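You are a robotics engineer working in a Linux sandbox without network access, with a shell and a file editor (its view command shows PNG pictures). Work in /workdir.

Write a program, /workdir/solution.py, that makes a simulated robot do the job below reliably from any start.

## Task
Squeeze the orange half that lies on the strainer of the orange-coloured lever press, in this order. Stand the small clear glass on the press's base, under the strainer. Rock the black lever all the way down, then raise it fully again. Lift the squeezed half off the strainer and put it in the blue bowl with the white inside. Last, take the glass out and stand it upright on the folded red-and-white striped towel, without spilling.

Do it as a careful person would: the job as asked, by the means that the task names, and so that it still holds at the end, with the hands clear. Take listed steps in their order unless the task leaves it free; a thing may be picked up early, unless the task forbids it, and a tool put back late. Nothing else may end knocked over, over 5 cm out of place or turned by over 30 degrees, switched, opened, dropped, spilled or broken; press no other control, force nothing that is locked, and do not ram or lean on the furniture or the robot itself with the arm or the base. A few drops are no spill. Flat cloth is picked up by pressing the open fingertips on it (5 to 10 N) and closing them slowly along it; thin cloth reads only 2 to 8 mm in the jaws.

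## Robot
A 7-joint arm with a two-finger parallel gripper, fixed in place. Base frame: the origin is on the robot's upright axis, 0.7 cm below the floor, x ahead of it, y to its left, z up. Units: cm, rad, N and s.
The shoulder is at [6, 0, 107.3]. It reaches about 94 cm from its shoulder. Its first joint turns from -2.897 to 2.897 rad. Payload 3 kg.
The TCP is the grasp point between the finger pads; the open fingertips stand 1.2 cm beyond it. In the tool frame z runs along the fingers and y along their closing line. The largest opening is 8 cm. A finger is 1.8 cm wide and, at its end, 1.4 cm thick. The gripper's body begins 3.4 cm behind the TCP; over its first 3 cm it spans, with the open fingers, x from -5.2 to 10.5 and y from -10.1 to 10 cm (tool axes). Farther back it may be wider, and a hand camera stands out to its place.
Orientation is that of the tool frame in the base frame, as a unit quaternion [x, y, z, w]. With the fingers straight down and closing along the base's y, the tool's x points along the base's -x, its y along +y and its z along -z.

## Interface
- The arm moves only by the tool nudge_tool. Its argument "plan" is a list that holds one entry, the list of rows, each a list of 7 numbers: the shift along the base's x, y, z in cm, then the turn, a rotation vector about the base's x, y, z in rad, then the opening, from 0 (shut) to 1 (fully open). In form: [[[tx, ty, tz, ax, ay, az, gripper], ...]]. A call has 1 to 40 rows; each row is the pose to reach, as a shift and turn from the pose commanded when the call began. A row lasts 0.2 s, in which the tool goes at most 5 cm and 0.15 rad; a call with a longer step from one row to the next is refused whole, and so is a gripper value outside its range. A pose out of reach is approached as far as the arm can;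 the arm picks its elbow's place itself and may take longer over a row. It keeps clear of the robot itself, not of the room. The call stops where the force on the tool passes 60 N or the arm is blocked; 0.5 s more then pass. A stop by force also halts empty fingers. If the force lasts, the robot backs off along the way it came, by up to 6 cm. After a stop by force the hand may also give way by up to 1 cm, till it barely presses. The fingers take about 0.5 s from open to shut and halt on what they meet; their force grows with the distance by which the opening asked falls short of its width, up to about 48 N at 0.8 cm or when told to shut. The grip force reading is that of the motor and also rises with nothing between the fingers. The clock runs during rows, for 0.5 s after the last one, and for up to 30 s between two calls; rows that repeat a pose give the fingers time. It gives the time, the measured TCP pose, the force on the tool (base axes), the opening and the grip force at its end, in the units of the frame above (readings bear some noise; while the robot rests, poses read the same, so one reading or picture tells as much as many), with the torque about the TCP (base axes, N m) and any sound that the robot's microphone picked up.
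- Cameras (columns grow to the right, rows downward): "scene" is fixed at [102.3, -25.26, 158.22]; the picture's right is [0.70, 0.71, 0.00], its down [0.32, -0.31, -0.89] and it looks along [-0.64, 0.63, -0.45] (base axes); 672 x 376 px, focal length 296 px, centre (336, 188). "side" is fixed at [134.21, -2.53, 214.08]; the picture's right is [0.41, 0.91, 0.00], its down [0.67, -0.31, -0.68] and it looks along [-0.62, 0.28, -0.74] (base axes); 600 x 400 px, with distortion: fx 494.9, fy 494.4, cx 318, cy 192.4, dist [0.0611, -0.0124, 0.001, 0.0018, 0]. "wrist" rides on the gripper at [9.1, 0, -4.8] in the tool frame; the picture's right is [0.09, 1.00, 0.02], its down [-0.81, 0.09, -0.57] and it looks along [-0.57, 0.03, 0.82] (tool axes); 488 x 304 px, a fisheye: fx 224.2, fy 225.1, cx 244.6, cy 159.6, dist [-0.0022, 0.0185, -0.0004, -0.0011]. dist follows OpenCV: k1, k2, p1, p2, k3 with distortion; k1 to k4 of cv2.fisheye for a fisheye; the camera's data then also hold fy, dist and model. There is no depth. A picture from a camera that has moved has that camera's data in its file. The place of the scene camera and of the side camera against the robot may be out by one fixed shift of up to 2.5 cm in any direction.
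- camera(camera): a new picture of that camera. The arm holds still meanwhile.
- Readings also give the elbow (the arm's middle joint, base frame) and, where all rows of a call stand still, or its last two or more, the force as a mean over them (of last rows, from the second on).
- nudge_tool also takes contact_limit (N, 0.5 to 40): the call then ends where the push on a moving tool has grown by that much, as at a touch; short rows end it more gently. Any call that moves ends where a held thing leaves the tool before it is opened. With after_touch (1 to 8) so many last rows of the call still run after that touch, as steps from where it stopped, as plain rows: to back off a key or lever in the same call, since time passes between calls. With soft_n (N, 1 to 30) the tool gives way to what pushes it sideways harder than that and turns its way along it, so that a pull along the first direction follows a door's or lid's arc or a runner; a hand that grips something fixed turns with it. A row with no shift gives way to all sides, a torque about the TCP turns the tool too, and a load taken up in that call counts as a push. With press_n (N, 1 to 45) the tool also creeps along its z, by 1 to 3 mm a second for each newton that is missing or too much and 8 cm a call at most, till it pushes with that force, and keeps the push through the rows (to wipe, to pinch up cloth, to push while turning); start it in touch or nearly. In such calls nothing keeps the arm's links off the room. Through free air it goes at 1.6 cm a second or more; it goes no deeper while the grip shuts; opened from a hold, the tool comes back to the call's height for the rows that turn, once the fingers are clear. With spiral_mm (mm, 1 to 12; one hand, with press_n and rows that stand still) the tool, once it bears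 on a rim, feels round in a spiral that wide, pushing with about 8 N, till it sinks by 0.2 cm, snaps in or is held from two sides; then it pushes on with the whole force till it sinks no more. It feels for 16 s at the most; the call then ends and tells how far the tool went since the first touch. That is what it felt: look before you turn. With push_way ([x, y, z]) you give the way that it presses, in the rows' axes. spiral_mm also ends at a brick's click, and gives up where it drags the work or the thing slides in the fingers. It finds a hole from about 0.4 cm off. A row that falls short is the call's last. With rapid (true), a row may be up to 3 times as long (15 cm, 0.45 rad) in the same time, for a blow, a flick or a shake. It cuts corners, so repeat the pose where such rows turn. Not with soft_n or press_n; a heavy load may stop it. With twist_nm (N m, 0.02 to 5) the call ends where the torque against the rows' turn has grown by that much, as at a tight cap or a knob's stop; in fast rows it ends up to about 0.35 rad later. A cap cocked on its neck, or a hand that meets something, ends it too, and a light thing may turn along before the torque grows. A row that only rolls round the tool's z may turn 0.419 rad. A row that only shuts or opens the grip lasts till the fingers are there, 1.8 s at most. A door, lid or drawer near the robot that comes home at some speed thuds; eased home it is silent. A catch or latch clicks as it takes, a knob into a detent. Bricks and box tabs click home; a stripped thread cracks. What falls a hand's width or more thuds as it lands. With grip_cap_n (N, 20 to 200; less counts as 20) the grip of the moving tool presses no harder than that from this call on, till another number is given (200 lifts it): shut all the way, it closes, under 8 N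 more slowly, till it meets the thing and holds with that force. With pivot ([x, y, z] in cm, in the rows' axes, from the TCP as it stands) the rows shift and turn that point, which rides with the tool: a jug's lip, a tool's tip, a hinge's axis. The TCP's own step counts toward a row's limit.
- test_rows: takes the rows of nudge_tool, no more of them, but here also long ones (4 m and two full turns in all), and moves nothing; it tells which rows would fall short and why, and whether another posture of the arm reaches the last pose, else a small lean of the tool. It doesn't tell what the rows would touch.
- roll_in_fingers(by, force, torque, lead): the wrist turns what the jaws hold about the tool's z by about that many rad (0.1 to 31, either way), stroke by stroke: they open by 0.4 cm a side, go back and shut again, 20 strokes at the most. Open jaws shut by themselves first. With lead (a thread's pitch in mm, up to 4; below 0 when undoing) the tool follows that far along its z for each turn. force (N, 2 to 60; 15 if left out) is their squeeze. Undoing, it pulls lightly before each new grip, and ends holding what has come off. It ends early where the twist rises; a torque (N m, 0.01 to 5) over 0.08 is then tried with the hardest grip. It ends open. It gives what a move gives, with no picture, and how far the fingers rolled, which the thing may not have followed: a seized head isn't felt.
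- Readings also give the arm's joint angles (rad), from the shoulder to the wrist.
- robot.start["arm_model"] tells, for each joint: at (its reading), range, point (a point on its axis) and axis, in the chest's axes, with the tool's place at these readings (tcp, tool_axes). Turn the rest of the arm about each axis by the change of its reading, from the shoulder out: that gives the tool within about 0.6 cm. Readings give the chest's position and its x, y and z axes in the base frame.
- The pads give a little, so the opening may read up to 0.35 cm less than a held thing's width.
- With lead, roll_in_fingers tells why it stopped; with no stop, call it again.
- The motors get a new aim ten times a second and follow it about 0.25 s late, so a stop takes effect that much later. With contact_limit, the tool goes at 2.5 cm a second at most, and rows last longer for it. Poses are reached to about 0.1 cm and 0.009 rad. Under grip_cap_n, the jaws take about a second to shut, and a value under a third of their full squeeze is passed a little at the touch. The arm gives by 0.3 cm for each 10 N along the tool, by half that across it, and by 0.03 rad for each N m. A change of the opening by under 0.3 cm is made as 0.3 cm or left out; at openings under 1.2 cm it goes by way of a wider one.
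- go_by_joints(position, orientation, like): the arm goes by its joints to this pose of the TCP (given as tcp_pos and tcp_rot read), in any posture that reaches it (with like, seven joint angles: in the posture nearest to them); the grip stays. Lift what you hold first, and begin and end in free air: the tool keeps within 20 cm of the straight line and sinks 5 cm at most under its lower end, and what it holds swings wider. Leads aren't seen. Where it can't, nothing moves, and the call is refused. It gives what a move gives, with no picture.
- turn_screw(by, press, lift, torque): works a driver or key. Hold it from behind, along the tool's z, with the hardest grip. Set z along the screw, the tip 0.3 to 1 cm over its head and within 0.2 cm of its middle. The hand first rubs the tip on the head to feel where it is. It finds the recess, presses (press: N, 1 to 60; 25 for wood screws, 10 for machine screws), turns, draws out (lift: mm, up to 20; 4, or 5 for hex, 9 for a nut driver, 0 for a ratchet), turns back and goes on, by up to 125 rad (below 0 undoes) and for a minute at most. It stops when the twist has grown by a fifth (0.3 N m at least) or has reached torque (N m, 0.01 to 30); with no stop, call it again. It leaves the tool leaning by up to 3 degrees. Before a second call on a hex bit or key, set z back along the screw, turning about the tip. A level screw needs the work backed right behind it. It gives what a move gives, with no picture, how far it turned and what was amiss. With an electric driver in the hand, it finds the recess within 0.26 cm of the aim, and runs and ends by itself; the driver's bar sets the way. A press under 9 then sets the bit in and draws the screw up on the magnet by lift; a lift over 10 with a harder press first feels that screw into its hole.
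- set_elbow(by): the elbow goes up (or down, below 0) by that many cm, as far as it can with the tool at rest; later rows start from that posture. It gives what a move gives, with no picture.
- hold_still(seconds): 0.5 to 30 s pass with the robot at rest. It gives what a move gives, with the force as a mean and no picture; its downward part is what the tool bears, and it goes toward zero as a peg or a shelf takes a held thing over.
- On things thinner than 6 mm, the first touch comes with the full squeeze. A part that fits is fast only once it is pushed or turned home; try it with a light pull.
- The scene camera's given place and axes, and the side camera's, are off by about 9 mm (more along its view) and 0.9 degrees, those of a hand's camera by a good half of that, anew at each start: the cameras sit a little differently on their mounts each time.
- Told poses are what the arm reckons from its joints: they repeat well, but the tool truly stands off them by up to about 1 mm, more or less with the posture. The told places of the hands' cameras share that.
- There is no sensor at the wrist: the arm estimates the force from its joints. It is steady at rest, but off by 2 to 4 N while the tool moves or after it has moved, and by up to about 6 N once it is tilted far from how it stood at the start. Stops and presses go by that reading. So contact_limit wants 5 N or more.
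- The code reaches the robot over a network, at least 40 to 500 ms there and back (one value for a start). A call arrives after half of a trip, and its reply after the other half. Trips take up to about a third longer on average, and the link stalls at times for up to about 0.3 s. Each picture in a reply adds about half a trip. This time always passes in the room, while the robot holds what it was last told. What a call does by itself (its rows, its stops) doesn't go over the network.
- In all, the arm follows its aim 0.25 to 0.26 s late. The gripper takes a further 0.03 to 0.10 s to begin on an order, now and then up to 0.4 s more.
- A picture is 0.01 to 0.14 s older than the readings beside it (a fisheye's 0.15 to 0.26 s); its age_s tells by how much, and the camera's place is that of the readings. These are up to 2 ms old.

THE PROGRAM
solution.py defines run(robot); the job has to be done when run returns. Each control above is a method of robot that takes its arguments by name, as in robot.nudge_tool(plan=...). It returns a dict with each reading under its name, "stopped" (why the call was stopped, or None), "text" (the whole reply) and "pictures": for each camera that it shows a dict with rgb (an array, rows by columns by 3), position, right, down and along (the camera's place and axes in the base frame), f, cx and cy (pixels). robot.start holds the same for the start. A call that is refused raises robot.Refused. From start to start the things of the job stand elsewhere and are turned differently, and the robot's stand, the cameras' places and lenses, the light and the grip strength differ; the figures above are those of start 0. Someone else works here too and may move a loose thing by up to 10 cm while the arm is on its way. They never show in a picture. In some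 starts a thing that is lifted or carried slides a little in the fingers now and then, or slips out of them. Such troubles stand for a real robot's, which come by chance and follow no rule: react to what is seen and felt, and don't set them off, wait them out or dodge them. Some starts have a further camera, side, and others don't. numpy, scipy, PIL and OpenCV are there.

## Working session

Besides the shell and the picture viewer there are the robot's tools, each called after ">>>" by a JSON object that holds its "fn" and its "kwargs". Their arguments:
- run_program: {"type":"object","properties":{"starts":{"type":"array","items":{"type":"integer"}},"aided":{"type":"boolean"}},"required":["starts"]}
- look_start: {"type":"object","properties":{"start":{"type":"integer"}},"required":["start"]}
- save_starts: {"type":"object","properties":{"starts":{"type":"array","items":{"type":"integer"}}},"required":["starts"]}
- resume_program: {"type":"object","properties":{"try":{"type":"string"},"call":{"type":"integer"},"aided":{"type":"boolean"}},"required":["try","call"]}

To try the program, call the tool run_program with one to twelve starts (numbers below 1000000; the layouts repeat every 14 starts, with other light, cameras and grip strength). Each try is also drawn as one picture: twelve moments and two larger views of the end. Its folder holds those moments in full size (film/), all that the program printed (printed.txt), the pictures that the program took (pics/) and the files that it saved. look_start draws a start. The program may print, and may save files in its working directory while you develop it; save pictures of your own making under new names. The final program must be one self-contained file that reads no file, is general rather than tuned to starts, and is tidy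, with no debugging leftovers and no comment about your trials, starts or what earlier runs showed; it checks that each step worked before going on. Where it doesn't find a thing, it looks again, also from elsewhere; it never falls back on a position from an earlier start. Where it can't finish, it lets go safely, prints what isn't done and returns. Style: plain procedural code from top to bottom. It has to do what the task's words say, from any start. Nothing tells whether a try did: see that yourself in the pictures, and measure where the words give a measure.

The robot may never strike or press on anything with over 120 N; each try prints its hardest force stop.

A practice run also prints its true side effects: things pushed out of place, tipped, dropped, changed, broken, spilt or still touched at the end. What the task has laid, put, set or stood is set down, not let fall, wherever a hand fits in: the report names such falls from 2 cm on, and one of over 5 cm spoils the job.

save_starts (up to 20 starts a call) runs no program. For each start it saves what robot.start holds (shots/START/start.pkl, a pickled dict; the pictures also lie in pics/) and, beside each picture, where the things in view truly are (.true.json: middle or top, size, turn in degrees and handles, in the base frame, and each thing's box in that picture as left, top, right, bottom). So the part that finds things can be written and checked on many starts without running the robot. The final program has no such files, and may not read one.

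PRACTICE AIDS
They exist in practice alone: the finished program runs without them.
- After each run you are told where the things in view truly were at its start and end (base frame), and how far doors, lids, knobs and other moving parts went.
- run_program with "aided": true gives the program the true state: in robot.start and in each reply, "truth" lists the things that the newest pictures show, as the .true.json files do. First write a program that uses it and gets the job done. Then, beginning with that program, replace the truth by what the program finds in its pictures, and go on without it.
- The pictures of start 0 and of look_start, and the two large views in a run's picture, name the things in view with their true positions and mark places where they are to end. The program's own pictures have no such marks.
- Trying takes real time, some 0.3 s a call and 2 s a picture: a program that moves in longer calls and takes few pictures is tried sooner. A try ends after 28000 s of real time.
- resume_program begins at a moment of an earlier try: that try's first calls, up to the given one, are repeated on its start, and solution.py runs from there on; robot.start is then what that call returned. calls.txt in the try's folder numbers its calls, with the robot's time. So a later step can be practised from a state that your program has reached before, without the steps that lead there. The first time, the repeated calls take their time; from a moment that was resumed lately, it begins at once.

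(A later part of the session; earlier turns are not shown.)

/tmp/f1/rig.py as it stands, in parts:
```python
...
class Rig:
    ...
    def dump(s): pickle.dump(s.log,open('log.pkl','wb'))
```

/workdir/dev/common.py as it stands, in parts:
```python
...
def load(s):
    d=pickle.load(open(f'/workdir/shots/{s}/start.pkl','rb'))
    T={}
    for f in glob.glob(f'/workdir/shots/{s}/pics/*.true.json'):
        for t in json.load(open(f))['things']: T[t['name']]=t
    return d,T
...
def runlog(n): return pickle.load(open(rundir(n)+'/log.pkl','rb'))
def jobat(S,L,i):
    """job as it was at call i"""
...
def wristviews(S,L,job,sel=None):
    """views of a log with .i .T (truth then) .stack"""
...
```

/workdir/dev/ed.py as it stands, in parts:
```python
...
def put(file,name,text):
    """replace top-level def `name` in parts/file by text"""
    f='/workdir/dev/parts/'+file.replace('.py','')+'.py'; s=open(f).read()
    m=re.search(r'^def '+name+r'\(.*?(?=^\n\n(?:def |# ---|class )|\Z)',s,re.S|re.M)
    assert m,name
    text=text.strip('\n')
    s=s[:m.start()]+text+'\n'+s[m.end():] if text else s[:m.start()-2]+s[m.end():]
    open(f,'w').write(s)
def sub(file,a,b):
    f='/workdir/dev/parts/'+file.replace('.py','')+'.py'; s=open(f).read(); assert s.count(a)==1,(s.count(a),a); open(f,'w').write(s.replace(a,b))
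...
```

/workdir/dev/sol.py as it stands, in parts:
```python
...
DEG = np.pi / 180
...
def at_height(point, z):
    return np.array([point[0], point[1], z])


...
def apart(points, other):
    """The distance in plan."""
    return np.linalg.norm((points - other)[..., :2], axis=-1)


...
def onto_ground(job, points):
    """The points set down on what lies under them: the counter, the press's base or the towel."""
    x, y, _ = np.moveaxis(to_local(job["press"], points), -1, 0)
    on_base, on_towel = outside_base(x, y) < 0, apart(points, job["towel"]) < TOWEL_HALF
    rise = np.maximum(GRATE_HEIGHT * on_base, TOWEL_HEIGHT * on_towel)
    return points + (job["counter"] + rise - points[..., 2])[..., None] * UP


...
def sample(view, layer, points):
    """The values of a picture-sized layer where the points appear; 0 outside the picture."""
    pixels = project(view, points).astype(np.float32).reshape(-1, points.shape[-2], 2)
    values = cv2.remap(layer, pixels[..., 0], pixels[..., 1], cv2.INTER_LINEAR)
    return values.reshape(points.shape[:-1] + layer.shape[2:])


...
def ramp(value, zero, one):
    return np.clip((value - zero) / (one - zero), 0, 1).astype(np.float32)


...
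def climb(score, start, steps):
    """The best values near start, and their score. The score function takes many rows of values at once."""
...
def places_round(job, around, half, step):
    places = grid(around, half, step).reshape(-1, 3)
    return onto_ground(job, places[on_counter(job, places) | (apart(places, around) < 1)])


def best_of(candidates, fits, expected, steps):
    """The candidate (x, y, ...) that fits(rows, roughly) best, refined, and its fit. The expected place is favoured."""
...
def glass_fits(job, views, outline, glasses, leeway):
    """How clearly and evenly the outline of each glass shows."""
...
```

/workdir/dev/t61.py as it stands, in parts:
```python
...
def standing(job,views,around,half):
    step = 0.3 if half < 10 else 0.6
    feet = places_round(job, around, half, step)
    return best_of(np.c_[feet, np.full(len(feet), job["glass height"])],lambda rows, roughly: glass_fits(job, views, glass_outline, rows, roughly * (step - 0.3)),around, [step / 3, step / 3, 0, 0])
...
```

```bash
cd /workdir/dev; export OMP_NUM_THREADS=1 OPENBLAS_NUM_THREADS=1; python show.py 42.31 44 80 | cut -c1-200; python - <<'E'
from common import *
L=runlog('42.31')
for i,(n,k,d) in enumerate(L):
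    for f in d.get('finds',[]):
        if i>40: print(i,f[0],f[1],f[3],None if f[4] is None else np.round(f[4],1))
E
sed -n '/^def glass_outline/,/^def find_towel/p' parts/e_find.py; cat parts/f_survey.py
```

```text
44 stand_gla:1169>pick_up_g:1134 nu p [-25.2 -19.4   5.8] yp -95 10 F [-1 -1 -2] o 8.0 
45 stand_gla:1169>pick_up_g:1136 cam wrist  juice [-18.1 -20.1   2.4]t0 orange[ 0.1  0.1 15. ]t0
46 stand_gla:1169>pick_up_g:1134 nu p [-22.9 -19.7   5.3] yp -95 10 F [-2  1 -1] o 8.0 
47 stand_gla:1169>pick_up_g:1136 cam wrist  juice [-18.1 -20.1   2.4]t0 orange[ 0.1  0.1 15. ]t0
48 stand_gla:1169>pick_up_g:1142 nu p [-18.8 -20.    5.3] yp -95 10 F [-2 -1 -1] o 8.0 
49 stand_gla:1169>pick_up_g:1143 nu p [-18.8 -20.    5.3] yp -95 10 F [-2 -1 -1] o 6.05 
50 stand_gla:1171>deliver:993 nu p [-18.8 -20.    8.8] yp -95 10 F [-2  0 -2] o 6.05 
51 stand_gla:1171>deliver:993 nu p [-12.1 -11.3   8.7] yp -62 10 F [ 0  0 -2] o 0.0 in row 1: INJECTED
52 stand_gla:1171>deliver:993 ho p [-12.1 -11.3   8.7] yp -62 10 F [ 0  0 -2] o 0.0 
53 stand_gla:1174>set_glass:1164 nu p [-12.1 -11.3   8.7] yp -62 10 F [ 0  0 -2] o 8.0 
54 stand_gla:1174>set_glass:1165 nu p [-12.1 -11.3  13.7] yp -62 10 F [-2  1 -2] o 8.0 
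55 stand_gla:1174>set_glass:1165 cam wrist  juice [-23.   -4.5   0.8]t87 orange[ 0.1  0.1 15. ]t0
56 stand_gla:1174>set_glass:1165 nu p [-19.  -14.8  13.7] yp -62 10 F [ 0  0 -1] o 8.0 
57 stand_gla:1174>set_glass:1165 cam wrist  juice [-23.   -4.5   0.8]t87 orange[ 0.1  0.1 15. ]t0
58 stand_gla:1174>set_glass:1165 nu p [-23.7 -17.3  13.7] yp -62 10 F [ 0  1 -1] o 8.0 
59 stand_gla:1174>set_glass:1165 cam wrist  juice [-23.   -4.5   0.8]t87 orange[ 0.1  0.1 15. ]t0
60 stand_gla:1169>pick_up_g:1126 go p [-35.4 -10.4  17.3] yp -68 10 F [ 1  1 -1] o 8.0 
61 stand_gla:1169>pick_up_g:1126 nu p [-35.4 -10.4  17.3] yp -68 10 F [ 1  0 -1] o 8.0 
62 stand_gla:1169>pick_up_g:1134 nu p [-35.4 -10.4  17.3] yp -68 10 F [ 1  1 -1] o 8.0 
63 stand_gla:1169>pick_up_g:1136 cam wrist  juice [-23.   -4.5   0.8]t87 orange[ 0.1  0.1 15. ]t0
64 stand_gla:1169>pick_up_g:1147 nu p [-35.4 -10.4  17.3] yp -68 10 F [ 1  1 -1] o 8.0 
65 stand_gla:1169>pick_up_g:1147 cam wrist  juice [-23.   -4.5   0.8]t87 orange[ 0.1  0.1 15. ]t0
66 stand_gla:1169>pick_up_g:1147 go p [-27.1 -15.9  15.2] yp -99 48 F [-1  0  0] o 8.0 
67 stand_gla:1169>pick_up_g:1147 go p [-24.9 -15.6  20.1] yp 82 90 F [ 0  0 -1] o 8.0 
68 stand_gla:1169>pick_up_g:1147 nu p [-24.9 -15.6  20. ] yp -61 90 F [0 0 0] o 8.0 
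69 stand_gla:1169>pick_up_g:1147 cam wrist  juice [-23.   -4.5   0.8]t87 orange[ 0.1  0.1 15. ]t0
70 stand_gla:1169>pick_up_g:1147 go p [-32.3 -15.5  20.5] yp -38 85 F [ 1  0 -1] o 8.0 
71 stand_gla:1169>pick_up_g:1147 nu p [-32.4 -15.5  20.6] yp -43 85 F [ 1  1 -1] o 8.0 
72 stand_gla:1169>pick_up_g:1147 cam wrist  juice [-23.   -4.5   0.8]t87 orange[ 0.1  0.1 15. ]t0
73 stand_gla:1169>pick_up_g:1147 go p [-24.6 -16.8  25.1] yp -18 81 F [ 0  0 -1] o 8.0 
74 stand_gla:1169>pick_up_g:1147 go p [-17.5 -17.   20.5] yp 29 85 F [ 0  0 -1] o 8.0 
75 stand_gla:1169>pick_up_g:1147 nu p [-17.5 -17.1  20.6] yp 30 85 F [ 0  0 -1] o 8.0 
76 stand_gla:1169>pick_up_g:1147 cam wrist  juice [-23.   -4.5   0.8]t87 orange[ 0.1  0.1 15. ]t0
77 stand_gla:1169>pick_up_g:1126 go p [-28.4 -14.2  21.5] yp -65 44 F [0 0 1] o 8.0 
78 stand_gla:1169>pick_up_g:1126 go p [-46.8 -14.   17.3] yp -35 10 F [ 1  0 -2] o 8.0 
79 stand_gla:1169>pick_up_g:1126 nu p [-46.7 -14.   17.3] yp -35 10 F [ 1  0 -2] o 8.0 
80 stand_gla:1169>pick_up_g:1134 nu p [-46.8 -14.   17.2] yp -35 10 F [ 1  0 -1] o 8.0 
41 find_glass 1 0.13108945071410258 [34.7 31.  90.4]
43 find_glass 1 0.23872834155222294 [34.6 31.1 90.4]
45 find_glass 1 0.04341695432038159 [34.8 31.  90.4]
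47 find_glass 1 0.2079085415153554 [34.6 31.1 90.4]
59 find_glass 3 None None
59 find_glass 3 1.419237894409264 [36.4 46.4 90.4]
63 find_glass 1 None None
76 find_glass 3 16.574508832518145 [23.2 55.3 90.4]
81 find_glass 1 17.32638157459388 [22.7 55.9 90.4]
83 find_glass 1 17.367814220117634 [22.7 56.  90.4]
85 find_glass 1 17.654021974635512 [22.6 56.5 90.4]
91 find_glass 3 17.547509688781698 [22.6 56.2 90.4]
95 find_glass 1 17.620371711742767 [22.5 56.1 90.4]
97 find_glass 1 17.672284228267745 [22.5 56.2 90.4]
99 find_glass 1 17.603099536162023 [22.7 56.4 90.4]
101 find_glass 1 18.347227155180477 [22.  56.7 92.1]
110 find_glass 3 17.575691189274618 [22.6 56.2 92.1]
114 find_glass 1 17.158447463699755 [23.1 56.2 92.1]
116 find_glass 1 17.935199092994374 [22.1 56.1 90.4]
118 find_glass 1 17.86902875515987 [22.3 56.3 90.4]
120 find_glass 1 18.088103516715776 [22.3 56.7 92.1]
129 find_glass 3 17.93291443201005 [22.1 56.2 90.4]
133 find_glass 1 17.5976225489273 [22.5 56.1 90.4]
135 find_glass 1 17.707382543940437 [22.4 56.2 90.4]
137 find_glass 1 17.541899410502143 [22.6 56.2 90.4]
139 find_glass 1 18.85606770456425 [21.8 57.4 92.1]
145 find_glass 3 17.559946652395276 [22.5 56.1 90.4]
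def glass_outline(eye, glasses):
    """Points on the outline of each glass (x, y, z, height), and the way out from its axis at each.

    They come in five groups of ten: the near and the far half of the rim, the foot and the two flanks.
    """
    feet, tall = glasses[:, :3], glasses[:, 3:]
    toward = eye - feet
    waist = FOOT_RATIO * tall + (RIM_RATIO - FOOT_RATIO) * toward[:, 2:]
    flank = np.arccos(np.clip(waist / (apart(eye, feet)[:, None] + 1e-6), 0, 0.9))
    level = np.r_[np.ones(20), np.zeros(10), np.tile(np.linspace(0.05, 0.8, 10), 2)]
    angle = azimuth(toward.T)[:, None] + np.r_[np.arange(-81, 270, 18) * DEG, np.zeros(30)]
    angle += flank * np.r_[np.zeros(20), np.linspace(-0.9, 0.9, 10), np.repeat([-1, 1], 10)]
    outward = np.stack([np.cos(angle), np.sin(angle), np.zeros_like(angle)], -1)
    radius = FOOT_RATIO + (RIM_RATIO - FOOT_RATIO) * level
    return feet[:, None] + tall[..., None] * (radius[:, None] * outward + level[:, None] * UP), outward


def toppled_outline(eye, glasses):
    """The same for lying glasses (x, y, z under the middle, height, yaw of the mouth): rim, foot and flanks."""
    tall, yaw = glasses[:, 3, None, None], glasses[:, 4:]
    axis = unit(np.stack([np.cos(yaw), np.sin(yaw), np.full_like(yaw, RIM_RATIO - FOOT_RATIO)], -1))
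    level = np.r_[np.ones(10), np.zeros(10), np.tile(np.linspace(0.05, 0.95, 15), 2)][:, None]
    angle = np.r_[np.tile(np.linspace(40, 140, 10), 2), np.repeat([0, 180], 15)][:, None] * DEG
    centres = glasses[:, None, :3] + tall * ((RIM_RATIO + FOOT_RATIO) / 2 * UP + (level - 0.5) * axis)
    toward, end = unit(eye - centres), np.sign(level - 0.5) * np.sin(angle)
    side = unit(np.cross(axis, toward))
    radial = np.cos(angle) * side + end * np.sign((toward * axis).sum(2, keepdims=True)) * np.cross(axis, side)
    outward = np.where(np.abs(end) > 0.5, np.sign(end) * np.cross(toward, side), radial)
    return centres + tall * (FOOT_RATIO + (RIM_RATIO - FOOT_RATIO) * level) * radial, outward


def behind_strainer(job, eye, points):
    seat = to_world(job["press"], SEAT)
    part = (seat[2] - eye[2]) / (points[..., 2:] - eye[2] + 1e-6)
    return (apart(eye + part * (points - eye), seat) < RING_RADIUS + 0.5) & (part[..., 0] > 0)


def glassier(here, beside):
    """How much a spot looks like its neighbour behind glass, which hazes the dark stone and fades what is bright."""
    haze, brightness, saturation, _ = np.moveaxis(here - beside, -1, 0)
    bright, coloured = ramp(beside[..., 1], 0.4, 0.55), ramp(beside[..., 2], 0.3, 0.5)
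    fade = -brightness - 1.5 * coloured * saturation
    return (1 - bright) * np.tanh(haze / 3) + bright * np.tanh(fade / 0.13) * ramp(np.abs(fade), 0.9, 0.55)


def glass_fits(job, views, outline, glasses, leeway):
    """How clearly and evenly the outline of each glass shows."""
    total, count = 0, 0
    for view in views:
        eye = view["frame"][0]
        points, outward = outline(eye, glasses)
        wall, outside = (sample(view, view["glassy"], points + out * outward) for out in (-0.07 - leeway, 0.3 + leeway))
        shows = glassier(wall, outside)
        if not leeway:
            mouth = sample(view, view["glassy"], (points - 0.5 * outward)[:, :20])
            shows[:, :20] = 0.8 * shows[:, :20] + 0.4 * glassier(wall[:, :20], mouth)
        seen = wall[..., 3] * outside[..., 3] * ~behind_strainer(job, eye, points)
        total, count = total + (seen * shows).reshape(-1, 5, 10).sum(2), count + seen.reshape(-1, 5, 10).sum(2)
    return even_mean(total, count, 6 + 3 * len(views))


def best_toppled(job, views, around):
    """The lying glass that fits best round a point, and its fit. The taper tells which end is the mouth."""
    def fits(rows, leeway=0.05):
        return glass_fits(job, views, toppled_outline, rows, leeway)

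    glasses = np.array([[*place, job["glass height"], yaw]
                        for place in places_round(job, around, 7, 0.7) for yaw in np.arange(0, 180, 12) * DEG])
    rough = glasses[np.argmax(fits(glasses, 0.4))]
    return max((climb(fits, rough + [0, 0, 0, 0, flip], [0.2, 0.2, 0, 0, 3 * DEG]) for flip in (0, np.pi)),
               key=lambda result: result[1])


def find_glass(job, views, around, half, may_lie=False):
    """The point under the glass's middle, or None. With five views or more its height is measured too.

    If it may lie, the views must be from several sides; the yaw of its mouth is noted, or None if it stands.
    """
    step = 0.3 if half < 10 else 0.6
    feet = places_round(job, around, half, step)
    found, fit = best_of(np.c_[feet, np.full(len(feet), job["glass height"])],
                         lambda rows, roughly: glass_fits(job, views, glass_outline, rows, roughly * (step - 0.3)),
                         around, [step / 3, step / 3, 0, 0.2 * (len(views) > 4)])
    if may_lie:
        lying, lying_fit = best_toppled(job, views, found[:3])
        if lying_fit > max(0.48, fit + 0.12):
            job["mouth"] = lying[4]
            return lying[:3]
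    if fit < 0.38 - 0.01 * len(views):
        return None
    job["glass height"], job["mouth"] = found[3], None
    return found[:3]


def orange_fits(views, halves):
    """How clearly each half (the point under it, the way its dome bulges) shows: orange, with an edge all round."""
    centres = halves[:, :3] + ORANGE_RADIUS * (halves[:, 5:] < 0) * UP
    bulge = unit(halves[:, None, 3:])
    angle = np.arange(5, 360, 10)[:, None] * DEG
    total, count = 0, 0
    for view in views:
        toward = (view["frame"][0] - centres)[:, None]
        distance = np.linalg.norm(toward, axis=2, keepdims=True)
        across = unit(np.cross(UP, toward))
        outward = unit(np.cos(angle) * across + np.sin(angle) * np.cross(toward / distance, across)
                       + ORANGE_RADIUS * toward / distance ** 2)
        cut_off = np.minimum((outward * bulge).sum(2, keepdims=True), 0)
        points = centres[:, None] + ORANGE_RADIUS * unit(outward - cut_off * bulge)
        deep, inner, outer = (sample(view, view["fruity"], points + out * outward) for out in (-1.1, -0.3, 0.3))
        edge = np.tanh(np.linalg.norm((inner - outer)[..., :3], axis=2) / 0.2)
        seen = inner[..., 4] * outer[..., 4]
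        total = total + (seen * edge * deep[..., 3] * (inner[..., 0] > inner[..., 1])).reshape(-1, 6, 6).sum(2)
        count = count + seen.reshape(-1, 6, 6).sum(2)
    return even_mean(total, count, 6 + len(views))


def shows_orange(views, point, half):
    return evidence(views, lambda view: view["orange"], grid(point, half, 0.25)).mean() > 0.4


def find_orange(job, views, around, half):
    """The point under the middle of the half's cut face, in the bowl, on the strainer or wherever it lies; or None."""
    if shows_orange(views, job["bowl"] + 3.5 * UP, 2.5):
        return job["bowl"]
    feet, seat = places_round(job, around, half, 0.4), to_world(job["press"], SEAT)
    feet[apart(feet, seat) < RING_RADIUS, 2] = seat[2]
    feet = feet[evidence(views, lambda view: view["orange"], feet[:, None] + 2.5 * UP)[:, 0] > 0.5]
    if not len(feet):
        return None
    bulges = [UP, -UP] + [0.6 * heading(angle) - UP for angle in np.arange(0, 360, 60) * DEG]
    halves = np.concatenate([np.c_[feet, np.tile(bulge, (len(feet), 1))] for bulge in bulges])
    found, fit = best_of(halves, lambda rows, _: orange_fits(views, rows), around, [0.15, 0.15, 0, 0.12, 0.12, 0])
    if fit < 0.45:
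        return None
    job["bulge"] = unit(found[3:])
    return found[:3]


def update(job, name, views, half, **hints):
    """Look for a thing up to `half` from where it was last seen and note its place. True if it was found."""
    find = {"grate": find_grate, "glass": find_glass, "towel": find_towel, "bowl": find_bowl, "orange": find_orange}
    place = find[name](job, views, job[name], half, **hints)
    if place is not None:
        job[name] = place
    return place is not None


# ---------------------------------------------------------------- looking round

def look_at(job, target, swing, distance, dip, camera_up=False):
    """A wrist picture of the target from about this far, this steeply and this much to the side; or None."""
    options = []
    for yaw, far, steep in itertools.product(np.array([0, -15, 15, -35, 35]) * DEG, (1, 0.8, 1.25, 1.6),
                                             np.array([0, -14, 14, -28, 28]) * DEG):
        pitch = dip + steep + (-CAMERA_TILT if camera_up else CAMERA_TILT)
        axes = aim(bearing(job, target) + swing + yaw, pitch, camera_up)
        eye = job["eye"][0] + far * distance * job["eye"][1][:, 2]
        options.append((3 * abs(yaw) + 4 * abs(np.log(far)) + 3 * abs(steep), [(target - axes @ eye, axes)]))
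    return look(job) if begin_route(job, options, least_gap=3) else None


def search(job, name, **hints):
    """Find a thing that isn't where it was, looking from more and more places and further and further round."""
    views = []
    for swing, distance, dip, half in ((0, 30, 55, 0), (-35, 32, 50, 0), (35, 32, 50, 14), (0, 48, 65, 30),
                                       (-50, 45, 55, 45), (50, 45, 55, 60)):
        view = look_at(job, at_height(job[name], job["counter"] + 3), swing * DEG, distance, dip * DEG)
        views += [view] if view else []
        if view and half and update(job, name, views, half, **hints):
            return
    raise Failure("I can't find the " + name)


def stayed(job, name, tolerance):
    """With a full hand, see whether the target ahead is still in its place; if it doesn't show, look from higher up."""
    place, start, views = job[name], job["pose"], [look(job)]
    while not update(job, name, views, 25):
        if len(views) > 3:
            raise Failure("I can't find the " + name)
        options = [(abs(back - 6) / 5 - rise / 2, [shifted(drawn_back(job["pose"], back), rise * UP)])
                   for back in (0, 6, 10) for rise in (0, 4, 8)]
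        if not carry(job, onward_route(job, options), 1.2):
            return False
        views.append(look(job))
    return apart(job[name], place) < tolerance and carry(job, [start], 1.2)


def first_look(job):
    """Find the press and the counter roughly. Till then the hand only turns about, high up and close to the robot."""
    views = {name: make_view(job, picture, name == "wrist") for name, picture in job["robot"].start["pictures"].items()}
    position, axes = job["pose"]
    toward = bearing(job, (find_press(job, views.values()) or job["pose"])[0])
    lookout = job["shoulder"] + 32 * heading(toward) + 41 * UP, turn_z(toward - bearing(job, position)) @ axes
    glide(job, [lookout], 3.5)
    views = [views["wrist"]]
    for yaw in toward + np.array([-15, 20, -55, 60, -100, 100]) * DEG:
        roll = job["posture"][6] + azimuth(-job["pose"][1][:, 0]) - yaw
        turn_joints(job, np.r_[job["posture"][:6], azimuth(heading(roll))])
        views.append(look(job))
        job["press"] = len(views) > 2 and find_press(job, views)
        job["room"] = job["press"] and find_room(job, views)
        if job["room"]:
            return True
    raise Failure("I can't find the press on the counter")


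def survey(job):
    """Look over the counter and measure where everything stands. Each round looks further afield."""
    views = []
    for along, depth, swing, distance, dip, camera_up in SURVEY:
        spot = [to_local(job["room"], job["press"][0])[0] + along, depth] + job["chance"].normal(0, job["afield"], 2)
        view = look_at(job, to_world(job["room"], [*spot, 0]), swing * DEG, distance, dip * DEG, camera_up)
        views += [view] if view else []
    job["afield"] += 4
    press = calibrate(job, views) and fit_press(job, views, find_press(job, views))
    if not press:
        return False
    note_press(job, press)
    job["room"] = find_room(job, views) or job["room"]
    for name, find in (("towel", find_towel), ("bowl", find_bowl), ("glass", find_glass)):
        place = find(job, views, to_world(job["room"], [-60, 30, 0]), 70)
        if place is None:
            return False
        job[name] = place
    return shows_orange(views, job["orange"] + 2 * UP, 1)
```

```bash
cd /workdir/dev; export OMP_NUM_THREADS=1 OPENBLAS_NUM_THREADS=1; python pics.py 42.31 3 69 72 76 81 83 85; sed -n '/^def places_round/,/^def find_room/p' parts/e_find.py | head -60; grep -n "^def " parts/e_find.py parts/d_cam.py; cat t61.py
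```

```text
def places_round(job, around, half, step):
    places = grid(around, half, step).reshape(-1, 3)
    return onto_ground(job, places[on_counter(job, places) | (apart(places, around) < 1)])


def best_of(candidates, fits, expected, steps):
    """The candidate (x, y, ...) that fits(rows, roughly) best, refined, and its fit. The expected place is favoured."""
    def score(rows, roughly=False):
        return fits(rows, roughly) + 0.1 * ramp(apart(rows[:, :3], expected), 1.5, 0.7)

    rough = np.concatenate([score(rows, True) for rows in np.array_split(candidates, 1 + len(candidates) // 2000)])
    results = []
    for _ in range(5):
        start = candidates[np.argmax(rough)]
        results.append(climb(score, start, steps))
        rough[apart(candidates, start) < 1.2] = -1
    return max(results, key=lambda result: result[1])


def glass_outline(eye, glasses):
    """Points on the outline of each glass (x, y, z, height), and the way out from its axis at each.

    They come in five groups of ten: the near and the far half of the rim, the foot and the two flanks.
    """
    feet, tall = glasses[:, :3], glasses[:, 3:]
    toward = eye - feet
    waist = FOOT_RATIO * tall + (RIM_RATIO - FOOT_RATIO) * toward[:, 2:]
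    flank = np.arccos(np.clip(waist / (apart(eye, feet)[:, None] + 1e-6), 0, 0.9))
    level = np.r_[np.ones(20), np.zeros(10), np.tile(np.linspace(0.05, 0.8, 10), 2)]
    angle = azimuth(toward.T)[:, None] + np.r_[np.arange(-81, 270, 18) * DEG, np.zeros(30)]
    angle += flank * np.r_[np.zeros(20), np.linspace(-0.9, 0.9, 10), np.repeat([-1, 1], 10)]
    outward = np.stack([np.cos(angle), np.sin(angle), np.zeros_like(angle)], -1)
    radius = FOOT_RATIO + (RIM_RATIO - FOOT_RATIO) * level
    return feet[:, None] + tall[..., None] * (radius[:, None] * outward + level[:, None] * UP), outward


def toppled_outline(eye, glasses):
    """The same for lying glasses (x, y, z under the middle, height, yaw of the mouth): rim, foot and flanks."""
    tall, yaw = glasses[:, 3, None, None], glasses[:, 4:]
    axis = unit(np.stack([np.cos(yaw), np.sin(yaw), np.full_like(yaw, RIM_RATIO - FOOT_RATIO)], -1))
    level = np.r_[np.ones(10), np.zeros(10), np.tile(np.linspace(0.05, 0.95, 15), 2)][:, None]
    angle = np.r_[np.tile(np.linspace(40, 140, 10), 2), np.repeat([0, 180], 15)][:, None] * DEG
    centres = glasses[:, None, :3] + tall * ((RIM_RATIO + FOOT_RATIO) / 2 * UP + (level - 0.5) * axis)
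    toward, end = unit(eye - centres), np.sign(level - 0.5) * np.sin(angle)
    side = unit(np.cross(axis, toward))
    radial = np.cos(angle) * side + end * np.sign((toward * axis).sum(2, keepdims=True)) * np.cross(axis, side)
    outward = np.where(np.abs(end) > 0.5, np.sign(end) * np.cross(toward, side), radial)
    return centres + tall * (FOOT_RATIO + (RIM_RATIO - FOOT_RATIO) * level) * radial, outward


def behind_strainer(job, eye, points):
    seat = to_world(job["press"], SEAT)
    part = (seat[2] - eye[2]) / (points[..., 2:] - eye[2] + 1e-6)
    return (apart(eye + part * (points - eye), seat) < RING_RADIUS + 0.5) & (part[..., 0] > 0)


def glassier(here, beside):
    """How much a spot looks like its neighbour behind glass, which hazes the dark stone and fades what is bright."""
    haze, brightness, saturation, _ = np.moveaxis(here - beside, -1, 0)
    bright, coloured = ramp(beside[..., 1], 0.4, 0.55), ramp(beside[..., 2], 0.3, 0.5)
parts/e_find.py:5:def find_press(job, views):
parts/e_find.py:19:def find_room(job, views):
parts/e_find.py:34:def find_towel(job, views, around, half):
parts/e_find.py:47:def over_stripes(job):
parts/e_find.py:54:def find_bowl(job, views, around, half):
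parts/e_find.py:68:def press_fits(views, height, places):
parts/e_find.py:90:def fit_press(job, views, rough):
parts/e_find.py:101:def note_press(job, frame):
parts/e_find.py:105:def find_grate(job, views, around, half):
parts/e_find.py:117:def even_mean(totals, counts, doubt):
parts/e_find.py:124:def places_round(job, around, half, step):
parts/e_find.py:129:def best_of(candidates, fits, expected, steps):
parts/e_find.py:143:def glass_outline(eye, glasses):
parts/e_find.py:160:def toppled_outline(eye, glasses):
parts/e_find.py:174:def behind_strainer(job, eye, points):
parts/e_find.py:180:def glassier(here, beside):
parts/e_find.py:188:def glass_fits(job, views, outline, glasses, leeway):
parts/e_find.py:204:def best_toppled(job, views, around):
parts/e_find.py:216:def find_glass(job, views, around, half, may_lie=False):
parts/e_find.py:237:def orange_fits(views, halves):
parts/e_find.py:259:def shows_orange(views, point, half):
parts/e_find.py:263:def find_orange(job, views, around, half):
parts/e_find.py:281:def update(job, name, views, half, **hints):
parts/d_cam.py:5:def project(view, points):
parts/d_cam.py:20:def sample(view, layer, points):
parts/d_cam.py:27:def blur(image, sigma):
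parts/d_cam.py:31:def ramp(value, zero, one):
parts/d_cam.py:35:def camera_frame(picture):
parts/d_cam.py:39:def corrected(frame, mount):
parts/d_cam.py:44:def make_view(job, picture, on_hand):
parts/d_cam.py:75:def haze_and_brightness(rgb, green):
parts/d_cam.py:85:def look(job, camera="wrist"):
parts/d_cam.py:89:def grid(centre, half, step):
parts/d_cam.py:96:def evidence(views, layer_of, points):
parts/d_cam.py:105:def match(layers, points, half, angles=(0.0,)):
parts/d_cam.py:121:def inside_and_border(distance, border):
parts/d_cam.py:126:def grain_matches(job, views, leeway):
parts/d_cam.py:153:def calibrate(job, views):
parts/d_cam.py:174:def climb(score, start, steps):
from common import *
import sol as S, time, sys
from sol import *
def standing(job,views,around,half):
    step = 0.3 if half < 10 else 0.6
    feet = places_round(job, around, half, step)
    return best_of(np.c_[feet, np.full(len(feet), job["glass height"])],lambda rows, roughly: glass_fits(job, views, glass_outline, rows, roughly * (step - 0.3)),around, [step / 3, step / 3, 0, 0])
if __name__=='__main__':
  ims=[]
  for r in ('38.14','38.16','38.19','38.31'):
    L=runlog(r); job=jobat(S,L,len(L)-3); V=[v for v in wristviews(S,L,job) if v['T']['juice glass']['tilt']>60]
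    Sv=[v for v in V if 'search' in v['stack']]
    for tag,vs in (('leave',V[:3]),('s3',Sv[:3]),('s4',Sv[:4]),('s6',Sv[:6])):
        J=L[vs[0]['i']][2]['job']; job['glass height']=J['glass height']; c=np.array(vs[-1]['T']['juice glass']['centre'])
        a,fa=standing(job,vs,J['glass'],14); t=time.time(); b,fb=best_toppled(job,vs,a[:3]); t=time.time()-t
        b2,f2=climb(lambda rows: glass_fits(job,vs,toppled_outline,rows,.1),b+[0,0,0,0,np.pi],[0.2, 0.2, 0, 0, 3 * DEG])
        print(r,tag,'stand %.2f at %.1f'%(fa,apart(a[:3],c)),'lying %.2f at %.2f yaw %.0f'%(fb,apart(b[:3],c),b[4]/DEG%360),'flip %.2f'%f2,'%.1fs'%t)
        if tag=='s3':
          for v in vs:
            p=S.project(v,c); h=int(8*224/np.linalg.norm(c-v['frame'][0]))
            im=cv2.resize(cv2.getRectSubPix(v['rgb'].astype(np.uint8),(2*h,2*h),tuple(map(float,p))),(300,300),interpolation=cv2.INTER_CUBIC)
            P,O=toppled_outline(v['frame'][0],b[None])
            for k,(q,q2) in enumerate(zip(project(v,P[0]),project(v,P[0]+.4*O[0]))):
                cv2.line(im,tuple(((q-p)*150/h+150).astype(int).tolist()),tuple(((q2-p)*150/h+150).astype(int).tolist()),(255,255,0) if k<10 else (255,0,255),1)
            ims.append(im)
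  save('z.png',tile(ims,6))
```

View /workdir/dev/z.png

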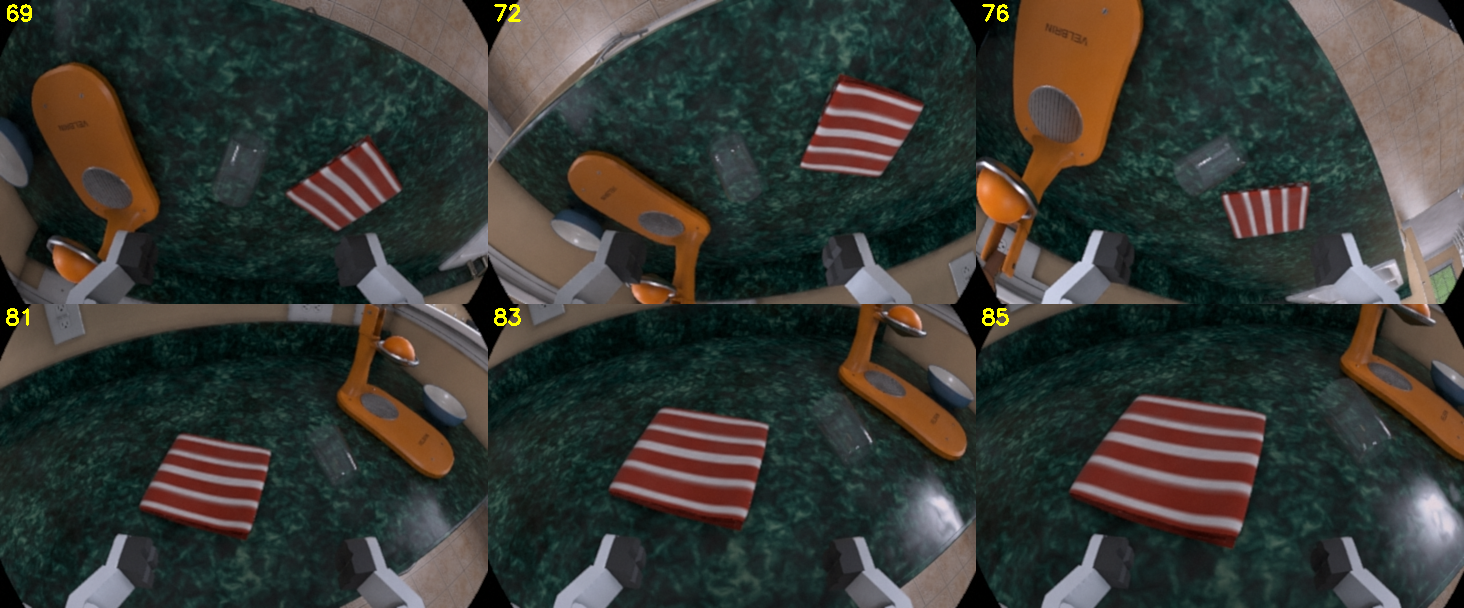

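```bash
cd /workdir/dev; export OMP_NUM_THREADS=1 OPENBLAS_NUM_THREADS=1; sed -n '/^def make_view/,/^def look/p' parts/d_cam.py; sed -n '/^def wristviews/,/^def /p' common.py
python - <<'E'
from ed import *
put('e_find','best_toppled','''
def best_toppled(job, views, around, half):
    """The lying glass that fits best, and its fit. The taper tells which end is the mouth."""
    def fits(rows, roughly=False):
        return glass_fits(job, views, toppled_outline, rows, 0.4 if roughly else 0.05)

    glasses = np.array([[*place, job["glass height"], yaw]
                        for place in places_round(job, around, half, 0.8) for yaw in np.arange(0, 180, 12) * DEG])
    found, _ = best_of(glasses, fits, around, steps := [0.2, 0.2, 0, 0, 3 * DEG])
    return max((climb(fits, found + [0, 0, 0, 0, flip], steps) for flip in (0, np.pi)), key=lambda result: result[1])
''')
sub('e_find','best_toppled(job, views, found[:3])','best_toppled(job, views, around, half)')
E
./build.sh
cat > t65.py <<'E'
from common import *
import sol as S, time, sys
from sol import *
from t61 import standing
for r in sys.argv[1:]:
    L=runlog(r); job=jobat(S,L,len(L)-3); V=wristviews(S,L,job)
    Sv=[v for v in V if 'search' in v['stack']][:3]
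    sets=[('search',Sv)] if Sv else []
    sets.append(('survey',[v for v in V if 'survey' in v['stack']][3:6]))
    for tag,vs in sets:
        J=L[vs[0]['i']][2]['job']; T=vs[-1]['T']['juice glass']; c=np.array(T['centre']); around=J.get('glass',at_height(c,job['counter'])+[5,5,0])
        for half in (14,30):
            a,fa=standing(job,vs,around,half); t=time.time(); b,fb=best_toppled(job,vs,around,half); t=time.time()-t
            print(r,tag,half,'tilt',T['tilt'],'stand %.2f at %.1f'%(fa,apart(a[:3],c)),'lying %.2f at %.2f yaw %.0f towel %.0f'%(fb,apart(b[:3],c),b[4]/DEG%360,apart(b[:3],job['towel'])),'%.1fs'%t,flush=True)
E
(python t65.py 42.31 42.16 42.19 38.14 > o1.txt &  python t65.py 38.16 38.19 38.31 38.21 38.23 > o2.txt; wait); cat o1.txt o2.txt
```

```text
def make_view(job, picture, on_hand):
    """A picture with its camera, the pixels that aren't hidden by the hand, and how much each is of each colour."""
    told, rgb = camera_frame(picture), np.asarray(picture["rgb"], np.float32)
    view = {"lens": picture, "told": told, "frame": corrected(told, job["mount"]) if on_hand else told, "rgb": rgb}
    hidden = np.zeros(rgb.shape[:2], np.uint8)
    if on_hand:
        inner = job["reading"]["opening"] / 2
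        for side in (-1, 1):
            corners = [[x, side * (inner + y), z] for x in (-1.1, 1.1) for z in np.linspace(1.2, -3.4, 6)
                       for y in (0, 1.9 - 0.4 * z)]
            pixels = project(view, to_world(job["pose"], corners))
            cv2.fillConvexPoly(hidden, cv2.convexHull(pixels[pixels[:, 0] > -1e3].astype(np.int32)), 1)
        hidden = cv2.dilate(hidden, np.ones((15, 15), np.uint8))
    view["open"] = (1 - hidden).astype(np.float32)
    red, green, blue = np.moveaxis(np.log(blur(rgb, 0.6) + 6), -1, 0)
    warm, yellow = red - green, green - blue
    view["orange"] = ramp(warm, 0.15, 0.3) * ramp(yellow - 0.5 * warm, -0.08, 0.05)
    view["red"] = ramp(warm, 0.25, 0.45) * ramp(yellow - 0.5 * warm, 0.05, -0.05)
    dark = ramp(rgb[..., 0], 115, 75)
    view["green"] = ramp(blur(warm, 1), -0.07, -0.2) * ramp(blur(yellow - warm, 1), 0.12, 0.3) * dark
    soft = blur(rgb, 0.7) + 3
    haze, brightness = haze_and_brightness(soft, view["green"])
    view["white"] = ramp(np.hypot(warm, yellow - 0.06), 0.33, 0.23) * ramp(brightness, 0.3, 0.6)
    view["blue"] = ramp(blue - red, -0.3, 0.3)
    vivid = (red - blue) / np.median(np.r_[(red - blue)[view["orange"] > 0.9], 1])
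    view["painted"] = np.dstack([blur(view["orange"] * ramp(vivid, 0.45, 0.75), 1.2), view["open"]])
    view["glassy"] = np.dstack([haze, brightness, 1 - soft.min(2) / soft.max(2), view["open"]]).astype(np.float32)
    view["fruity"] = np.dstack([red, green, blue, view["orange"], view["open"]])
    return view


def haze_and_brightness(rgb, green):
    """The colour mix in which the stone's grain cancels and grey haze stands out; brightness against the stone's."""
    green = cv2.erode(blur(green, 3), np.ones((21, 21), np.uint8))
    stone = green >= min(0.2, np.percentile(green, 97))
    colour = np.median(rgb[stone], 0) - 2
    grain = np.cov((rgb - blur(rgb, 5))[stone].T) + 0.02 * np.eye(3)
    mix = np.linalg.solve(grain, 1.4 * colour[1] - colour)
    return rgb @ mix / np.sqrt(mix @ grain @ mix), np.log(rgb.max(2) / colour[1])


def look(job, camera="wrist"):
def wristviews(S,L,job,sel=None):
    """views of a log with .i .T (truth then) .stack"""
    V=[];T={}
    for i,(n,k,d) in enumerate(L):
        if 'tcp_pos' in d: S.note(job,d)
        for t in d.get('truth') or []: T[t['name']]=t
        if n=='camera' and 'wrist' in d['pictures']:
            st=' '.join(x.split(':')[0] for x in d['stack'])
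            if sel and not sel(i,st): continue
            v=S.make_view(job,d['pictures']['wrist'],True); v.update(i=i,T=dict(T),stack=st,tcp=job['pose'],opening=job['reading']['opening']); V.append(v)
    return V
import os
def dataset(S,r):
42.31 search 14 tilt 87 stand 0.36 at 16.6 lying 0.78 at 0.14 yaw 40 towel 19 2.5s
42.31 search 30 tilt 87 stand 0.36 at 16.6 lying 0.78 at 0.14 yaw 40 towel 19 8.3s
42.31 survey 14 tilt 0 stand 0.70 at 0.1 lying 0.29 at 4.34 yaw 167 towel 31 2.2s
42.31 survey 30 tilt 0 stand 0.70 at 0.1 lying 0.45 at 28.32 yaw 104 towel 5 7.1s
42.16 search 14 tilt 87 stand 0.27 at 2.2 lying 0.69 at 0.33 yaw 243 towel 15 2.0s
42.16 search 30 tilt 87 stand 0.27 at 2.2 lying 0.69 at 0.33 yaw 243 towel 15 8.1s
42.16 survey 14 tilt 0 stand 0.44 at 0.0 lying 0.50 at 2.99 yaw 348 towel 12 2.0s
42.16 survey 30 tilt 0 stand 0.44 at 0.0 lying 0.44 at 10.37 yaw 279 towel 7 8.2s
42.19 search 14 tilt 87 stand 0.17 at 1.5 lying 0.76 at 0.10 yaw 286 towel 25 2.3s
42.19 search 30 tilt 87 stand 0.19 at 17.5 lying 0.76 at 0.10 yaw 286 towel 25 8.0s
42.19 survey 14 tilt 0 stand 0.72 at 0.1 lying 0.54 at 18.55 yaw 178 towel 6 2.1s
42.19 survey 30 tilt 0 stand 0.72 at 0.1 lying 0.54 at 18.55 yaw 178 towel 6 8.3s
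38.14 search 14 tilt 86 stand 0.24 at 2.1 lying 0.71 at 0.11 yaw 298 towel 41 1.9s
38.14 search 30 tilt 86 stand 0.24 at 2.1 lying 0.71 at 0.14 yaw 295 towel 41 7.8s
38.14 survey 14 tilt 0 stand 0.78 at 0.1 lying 0.39 at 1.86 yaw 110 towel 32 1.9s
38.14 survey 30 tilt 0 stand 0.78 at 0.1 lying 0.31 at 28.18 yaw 30 towel 6 8.0s
38.16 search 14 tilt 87 stand 0.33 at 1.7 lying 0.62 at 1.09 yaw 290 towel 13 2.6s
38.16 search 30 tilt 87 stand 0.33 at 1.7 lying 0.62 at 1.09 yaw 290 towel 13 9.3s
38.16 survey 14 tilt 0 stand 0.44 at 0.0 lying 0.40 at 7.70 yaw 170 towel 6 2.3s
38.16 survey 30 tilt 0 stand 0.44 at 0.0 lying 0.43 at 11.77 yaw 176 towel 3 8.0s
38.19 search 14 tilt 86 stand 0.23 at 2.0 lying 0.74 at 0.13 yaw 280 towel 24 1.9s
38.19 search 30 tilt 86 stand 0.30 at 23.4 lying 0.74 at 0.13 yaw 280 towel 24 7.0s
38.19 survey 14 tilt 0 stand 0.72 at 0.1 lying 0.55 at 18.60 yaw 178 towel 5 2.1s
38.19 survey 30 tilt 0 stand 0.72 at 0.1 lying 0.58 at 19.88 yaw 358 towel 5 8.3s
38.31 search 14 tilt 86 stand 0.38 at 0.6 lying 0.71 at 0.13 yaw 36 towel 22 2.2s
38.31 search 30 tilt 86 stand 0.38 at 0.6 lying 0.71 at 0.13 yaw 36 towel 22 7.1s
38.31 survey 14 tilt 0 stand 0.70 at 0.1 lying 0.29 at 4.27 yaw 167 towel 32 2.4s
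38.31 survey 30 tilt 0 stand 0.70 at 0.1 lying 0.45 at 28.31 yaw 104 towel 5 7.6s
38.21 survey 14 tilt 0 stand 0.45 at 0.1 lying 0.31 at 2.76 yaw 282 towel 35 1.7s
38.21 survey 30 tilt 0 stand 0.45 at 0.1 lying 0.45 at 30.84 yaw 300 towel 4 5.8s
38.23 survey 14 tilt 0 stand 0.69 at 0.1 lying 0.38 at 1.73 yaw 52 towel 39 1.8s
38.23 survey 30 tilt 0 stand 0.69 at 0.1 lying 0.43 at 36.14 yaw 354 towel 5 6.9s
```

```bash
cd /workdir/dev; export OMP_NUM_THREADS=1 OPENBLAS_NUM_THREADS=1; sed -n '/^def dataset/,$p' common.py
cat > t66.py <<'E'
from common import *
import sol as S, time, sys
from sol import *
def diffs(job,vs,outline,g):
    out=[]
    for v in vs:
        P,O=outline(v['frame'][0],np.array([g])); a,b=(sample(v,v['glassy'],P+o*O)[0] for o in(-.07,.3))
        ok=(a[:,3]*b[:,3]>.9)&(b[:,1]<.47); out.append(np.c_[a[:,0]-b[:,0],a[:,1],a[:,2],b[:,1],b[:,2],sample(v,v['red'],P-.07*O)[0],sample(v,v['red'],P+.3*O)[0]][ok])
    return np.concatenate(out)
np.set_printoptions(precision=2,suppress=True,linewidth=200)
for r in sys.argv[1:]:
    L=runlog(r); job=jobat(S,L,45); V=wristviews(S,L[:48],job); vs=[v for v in V if 'survey' in v['stack']]
    c=np.array(vs[-1]['T']['juice glass']['centre']); g=np.r_[at_height(c,job['counter']),job['glass height']]
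    b,fb=best_toppled(job,vs[3:6],job['towel'],10)
    for tag,D in (('glass',diffs(job,V,glass_outline,g)),('towel %.2f'%fb,diffs(job,vs[3:6],toppled_outline,b))):
        if len(D): print(r,tag,len(D),'dh',np.percentile(D[:,0],[10,50,90,97]),'bri',np.percentile(D[:,1],[10,50,90,97]),'red',D[:,5].mean().round(2),D[:,6].mean().round(2))
E
python t66.py 42.31 42.16 42.19 38.14 38.21 38.23 24.55 24.60
```

```text
def dataset(S,r):
    """calibrated job and all wrist views of a run"""
    L=runlog(r); n=max(i for i,x in enumerate(L) if i and any(s.startswith('survey') for s in x[2]['stack'])); job=jobat(S,L,min(n+1,len(L)-1)); f=rundir(r)+'/cal.pkl'
    if not os.path.exists(f):
        V=wristviews(S,L,job); S.calibrate(job,V[:14]); pickle.dump((job['mount'],job['counter']),open(f,'wb'))
    job['mount'],job['counter']=pickle.load(open(f,'rb'))
    job['press']=S.at_height(job['press'][0],job['counter']+2),job['press'][1]
    return job,wristviews(S,L,job)
RUNS='9.0 9.5 9.8 10.1 10.2 10.3 10.4 10.6 10.7 10.9 10.10 10.11 10.13'.split()
42.31 glass 489 dh [ 1.29  5.59  9.76 11.73] bri [0.14 0.33 0.48 0.58] red 0.0 0.0
42.31 towel 0.45 36 dh [ 3.2  13.92 24.02 32.06] bri [-0.07  0.61  0.99  1.25] red 0.36 0.06
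42.16 glass 480 dh [-0.18  2.78  7.55  9.85] bri [0.06 0.27 0.46 0.53] red 0.0 0.03
42.16 towel 0.41 23 dh [-0.1   2.76 15.38 17.05] bri [-0.19  0.17  0.74  0.86] red 0.13 0.04
42.19 glass 677 dh [-0.37  2.95  6.61  7.92] bri [0.02 0.19 0.42 0.52] red 0.0 0.0
42.19 towel 0.59 53 dh [ 0.96  5.1  11.78 15.89] bri [-0.53 -0.05  0.59  0.85] red 0.25 0.1
38.14 glass 438 dh [ 1.63  4.49  7.97 10.6 ] bri [0.01 0.14 0.33 0.43] red 0.0 0.0
38.14 towel 0.25 7 dh [-1.    0.94  9.09 12.23] bri [-0.63 -0.43  0.46  0.68] red 0.0 0.0
38.21 glass 486 dh [ 0.46  3.18  6.89 11.05] bri [0.15 0.3  0.46 0.63] red 0.0 0.0
38.21 towel 0.45 30 dh [ 0.04  2.08 14.71 15.76] bri [-0.53 -0.18  0.53  0.68] red 0.12 0.01
38.23 glass 393 dh [1.48 3.83 6.06 7.78] bri [0.02 0.15 0.39 0.51] red 0.0 0.0
38.23 towel 0.41 67 dh [ 0.16  4.81 10.2  14.36] bri [-0.38  0.19  0.72  0.86] red 0.35 0.23
24.55 glass 637 dh [-0.1   2.62  6.19  8.64] bri [0.02 0.27 0.42 0.5 ] red 0.0 0.0
24.55 towel 0.27 22 dh [-0.64  0.89 10.99 14.54] bri [-0.43 -0.01  0.87  1.04] red 0.0 0.0
24.60 glass 649 dh [ 1.78  4.97  9.04 11.09] bri [0.04 0.24 0.41 0.5 ] red 0.0 0.0
24.60 towel 0.43 31 dh [ 1.    9.54 18.01 19.74] bri [-0.38  0.09  0.55  0.84] red 0.12 0.0
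```

```bash
cd /workdir/dev; export OMP_NUM_THREADS=1 OPENBLAS_NUM_THREADS=1; cp sol.py va.py
python - <<'E'
s=open('sol.py').read()
a='''    view["glassy"] = np.dstack([haze, brightness, 1 - soft.min(2) / soft.max(2), view["open"]]).astype(np.float32)
'''
b='''    saturation = 1 - soft.min(2) / soft.max(2)
    view["glassy"] = np.dstack([haze, brightness, saturation, view["open"], view["red"]]).astype(np.float32)
'''
assert a in s; s=s.replace(a,b)
a='''    haze, brightness, saturation, _ = np.moveaxis(here - beside, -1, 0)'''
b='''    haze, brightness, saturation, _, stripe = np.moveaxis(here - beside, -1, 0)'''
assert a in s; s=s.replace(a,b)
a='''    return (1 - bright) * np.tanh(haze / 3) + bright * np.tanh(fade / 0.13) * ramp(np.abs(fade), 0.9, 0.55)
'''
b='''    shows = (1 - bright) * np.tanh(haze / 3) + bright * np.tanh(fade / 0.13) * ramp(np.abs(fade), 0.9, 0.55)
    return shows * (1 - np.abs(stripe))
'''
assert a in s; s=s.replace(a,b)
open('vb.py','w').write(s)
E
cat > t67.py <<'E'
from common import *
import importlib, sys
S=importlib.import_module(sys.argv[1]); out=[]
for r in '24.51 24.54 24.55 24.56 24.57 24.58 24.59 24.60 24.61 24.62 24.63 24.64 25.66 25.67 42.16 42.19'.split():
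    L=runlog(r); n=max(i for i,x in enumerate(L) if i and any(s.startswith('survey') for s in x[2]['stack'])); job=jobat(S,L,n+1); V=wristviews(S,L,job)
    for k,v in enumerate(V):
        for f in L[v['i']][2].get('finds',[])[:]:
            if f[0]!='find_glass': continue
            vs=V[k+1-f[1]:k+1]; T=v['T']['juice glass']
            if T['tilt']>5: break
            job['towel']=S.at_height(np.array(v['T']['folded tea towel']['centre']),job['counter'])
            c=S.onto_ground(job,np.array(T['centre'])); fits=lambda rows,ro=False: S.glass_fits(job,vs,S.glass_outline,rows,ro*.3)
            g,ft=S.climb(fits,np.r_[c,job['glass height']],[.1,.1,0,0])
            feet=S.places_round(job,c,14,.6); 
            if f[1]>4: feet=S.places_round(job,job['towel'],14,.6)
            feet=feet[S.apart(feet,c)>6]
            b,ff=S.best_of(np.c_[feet,np.full(len(feet),job['glass height'])],fits,c+100,[.2,.2,0,0])
            where='towel' if S.apart(c,job['towel'])<7 else 'base' if c[2]>job['counter']+1 else 'stone'
            out.append((r,v['i'],where,min(f[1],5),ft,S.apart(g[:3],c),ff,S.apart(b[:3],job['towel']))); break
pickle.dump(out,open('b_%s.pkl'%sys.argv[1],'wb'))
E
time (python t67.py va & python t67.py vb; wait)
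cat > t68.py <<'E'
import pickle,numpy as np
np.set_printoptions(precision=2,suppress=True,linewidth=200)
A,B=(pickle.load(open('b_%s.pkl'%n,'rb')) for n in('va','vb'))
for key in sorted({x[2:4] for x in A}):
    for n,X in (('old',A),('new',B)):
        D=np.array([x[4:] for x in X if x[2:4]==key]); print(key,n,len(D),'true',np.percentile(D[:,0],[0,10,50]),'err',np.percentile(D[:,1],[50,100]),'false',np.percentile(D[:,2],[50,90,100]),'margin',(D[:,0]-D[:,2]).min().round(2))
E
python t68.py
```

```text
('base', 1) old 82 true [0.22 0.35 0.5 ] err [0.13 0.38] false [0.26 0.34 0.4 ] margin -0.08
('base', 1) new 82 true [0.22 0.35 0.5 ] err [0.13 0.38] false [0.26 0.34 0.4 ] margin -0.08
('base', 3) old 18 true [0.4  0.46 0.55] err [0.12 0.23] false [0.26 0.31 0.35] margin 0.17
('base', 3) new 18 true [0.4  0.46 0.55] err [0.12 0.23] false [0.25 0.31 0.35] margin 0.17
('stone', 1) old 84 true [0.27 0.5  0.62] err [0.12 0.35] false [0.24 0.33 0.54] margin 0.08
('stone', 1) new 84 true [0.27 0.49 0.6 ] err [0.11 0.35] false [0.22 0.27 0.39] margin 0.08
('stone', 2) old 1 true [0.72 0.72 0.72] err [0.07 0.07] false [0.19 0.19 0.19] margin 0.53
('stone', 2) new 1 true [0.72 0.72 0.72] err [0.07 0.07] false [0.19 0.19 0.19] margin 0.53
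('stone', 3) old 6 true [0.43 0.44 0.57] err [0.13 0.22] false [0.19 0.24 0.26] margin 0.17
('stone', 3) new 6 true [0.43 0.44 0.53] err [0.13 0.22] false [0.19 0.24 0.26] margin 0.17
('stone', 5) old 16 true [0.15 0.41 0.59] err [0.09 0.16] false [0.19 0.23 0.26] margin -0.04
('stone', 5) new 16 true [0.15 0.39 0.59] err [0.08 0.18] false [0.12 0.16 0.18] margin 0.05
('towel', 3) old 16 true [0.53 0.57 0.6 ] err [0.22 0.37] false [0.34 0.42 0.47] margin 0.14
('towel', 3) new 16 true [0.39 0.39 0.43] err [0.25 0.38] false [0.22 0.24 0.25] margin 0.13
real	1m8.929s
user	2m8.827s
sys	0m3.694s
```

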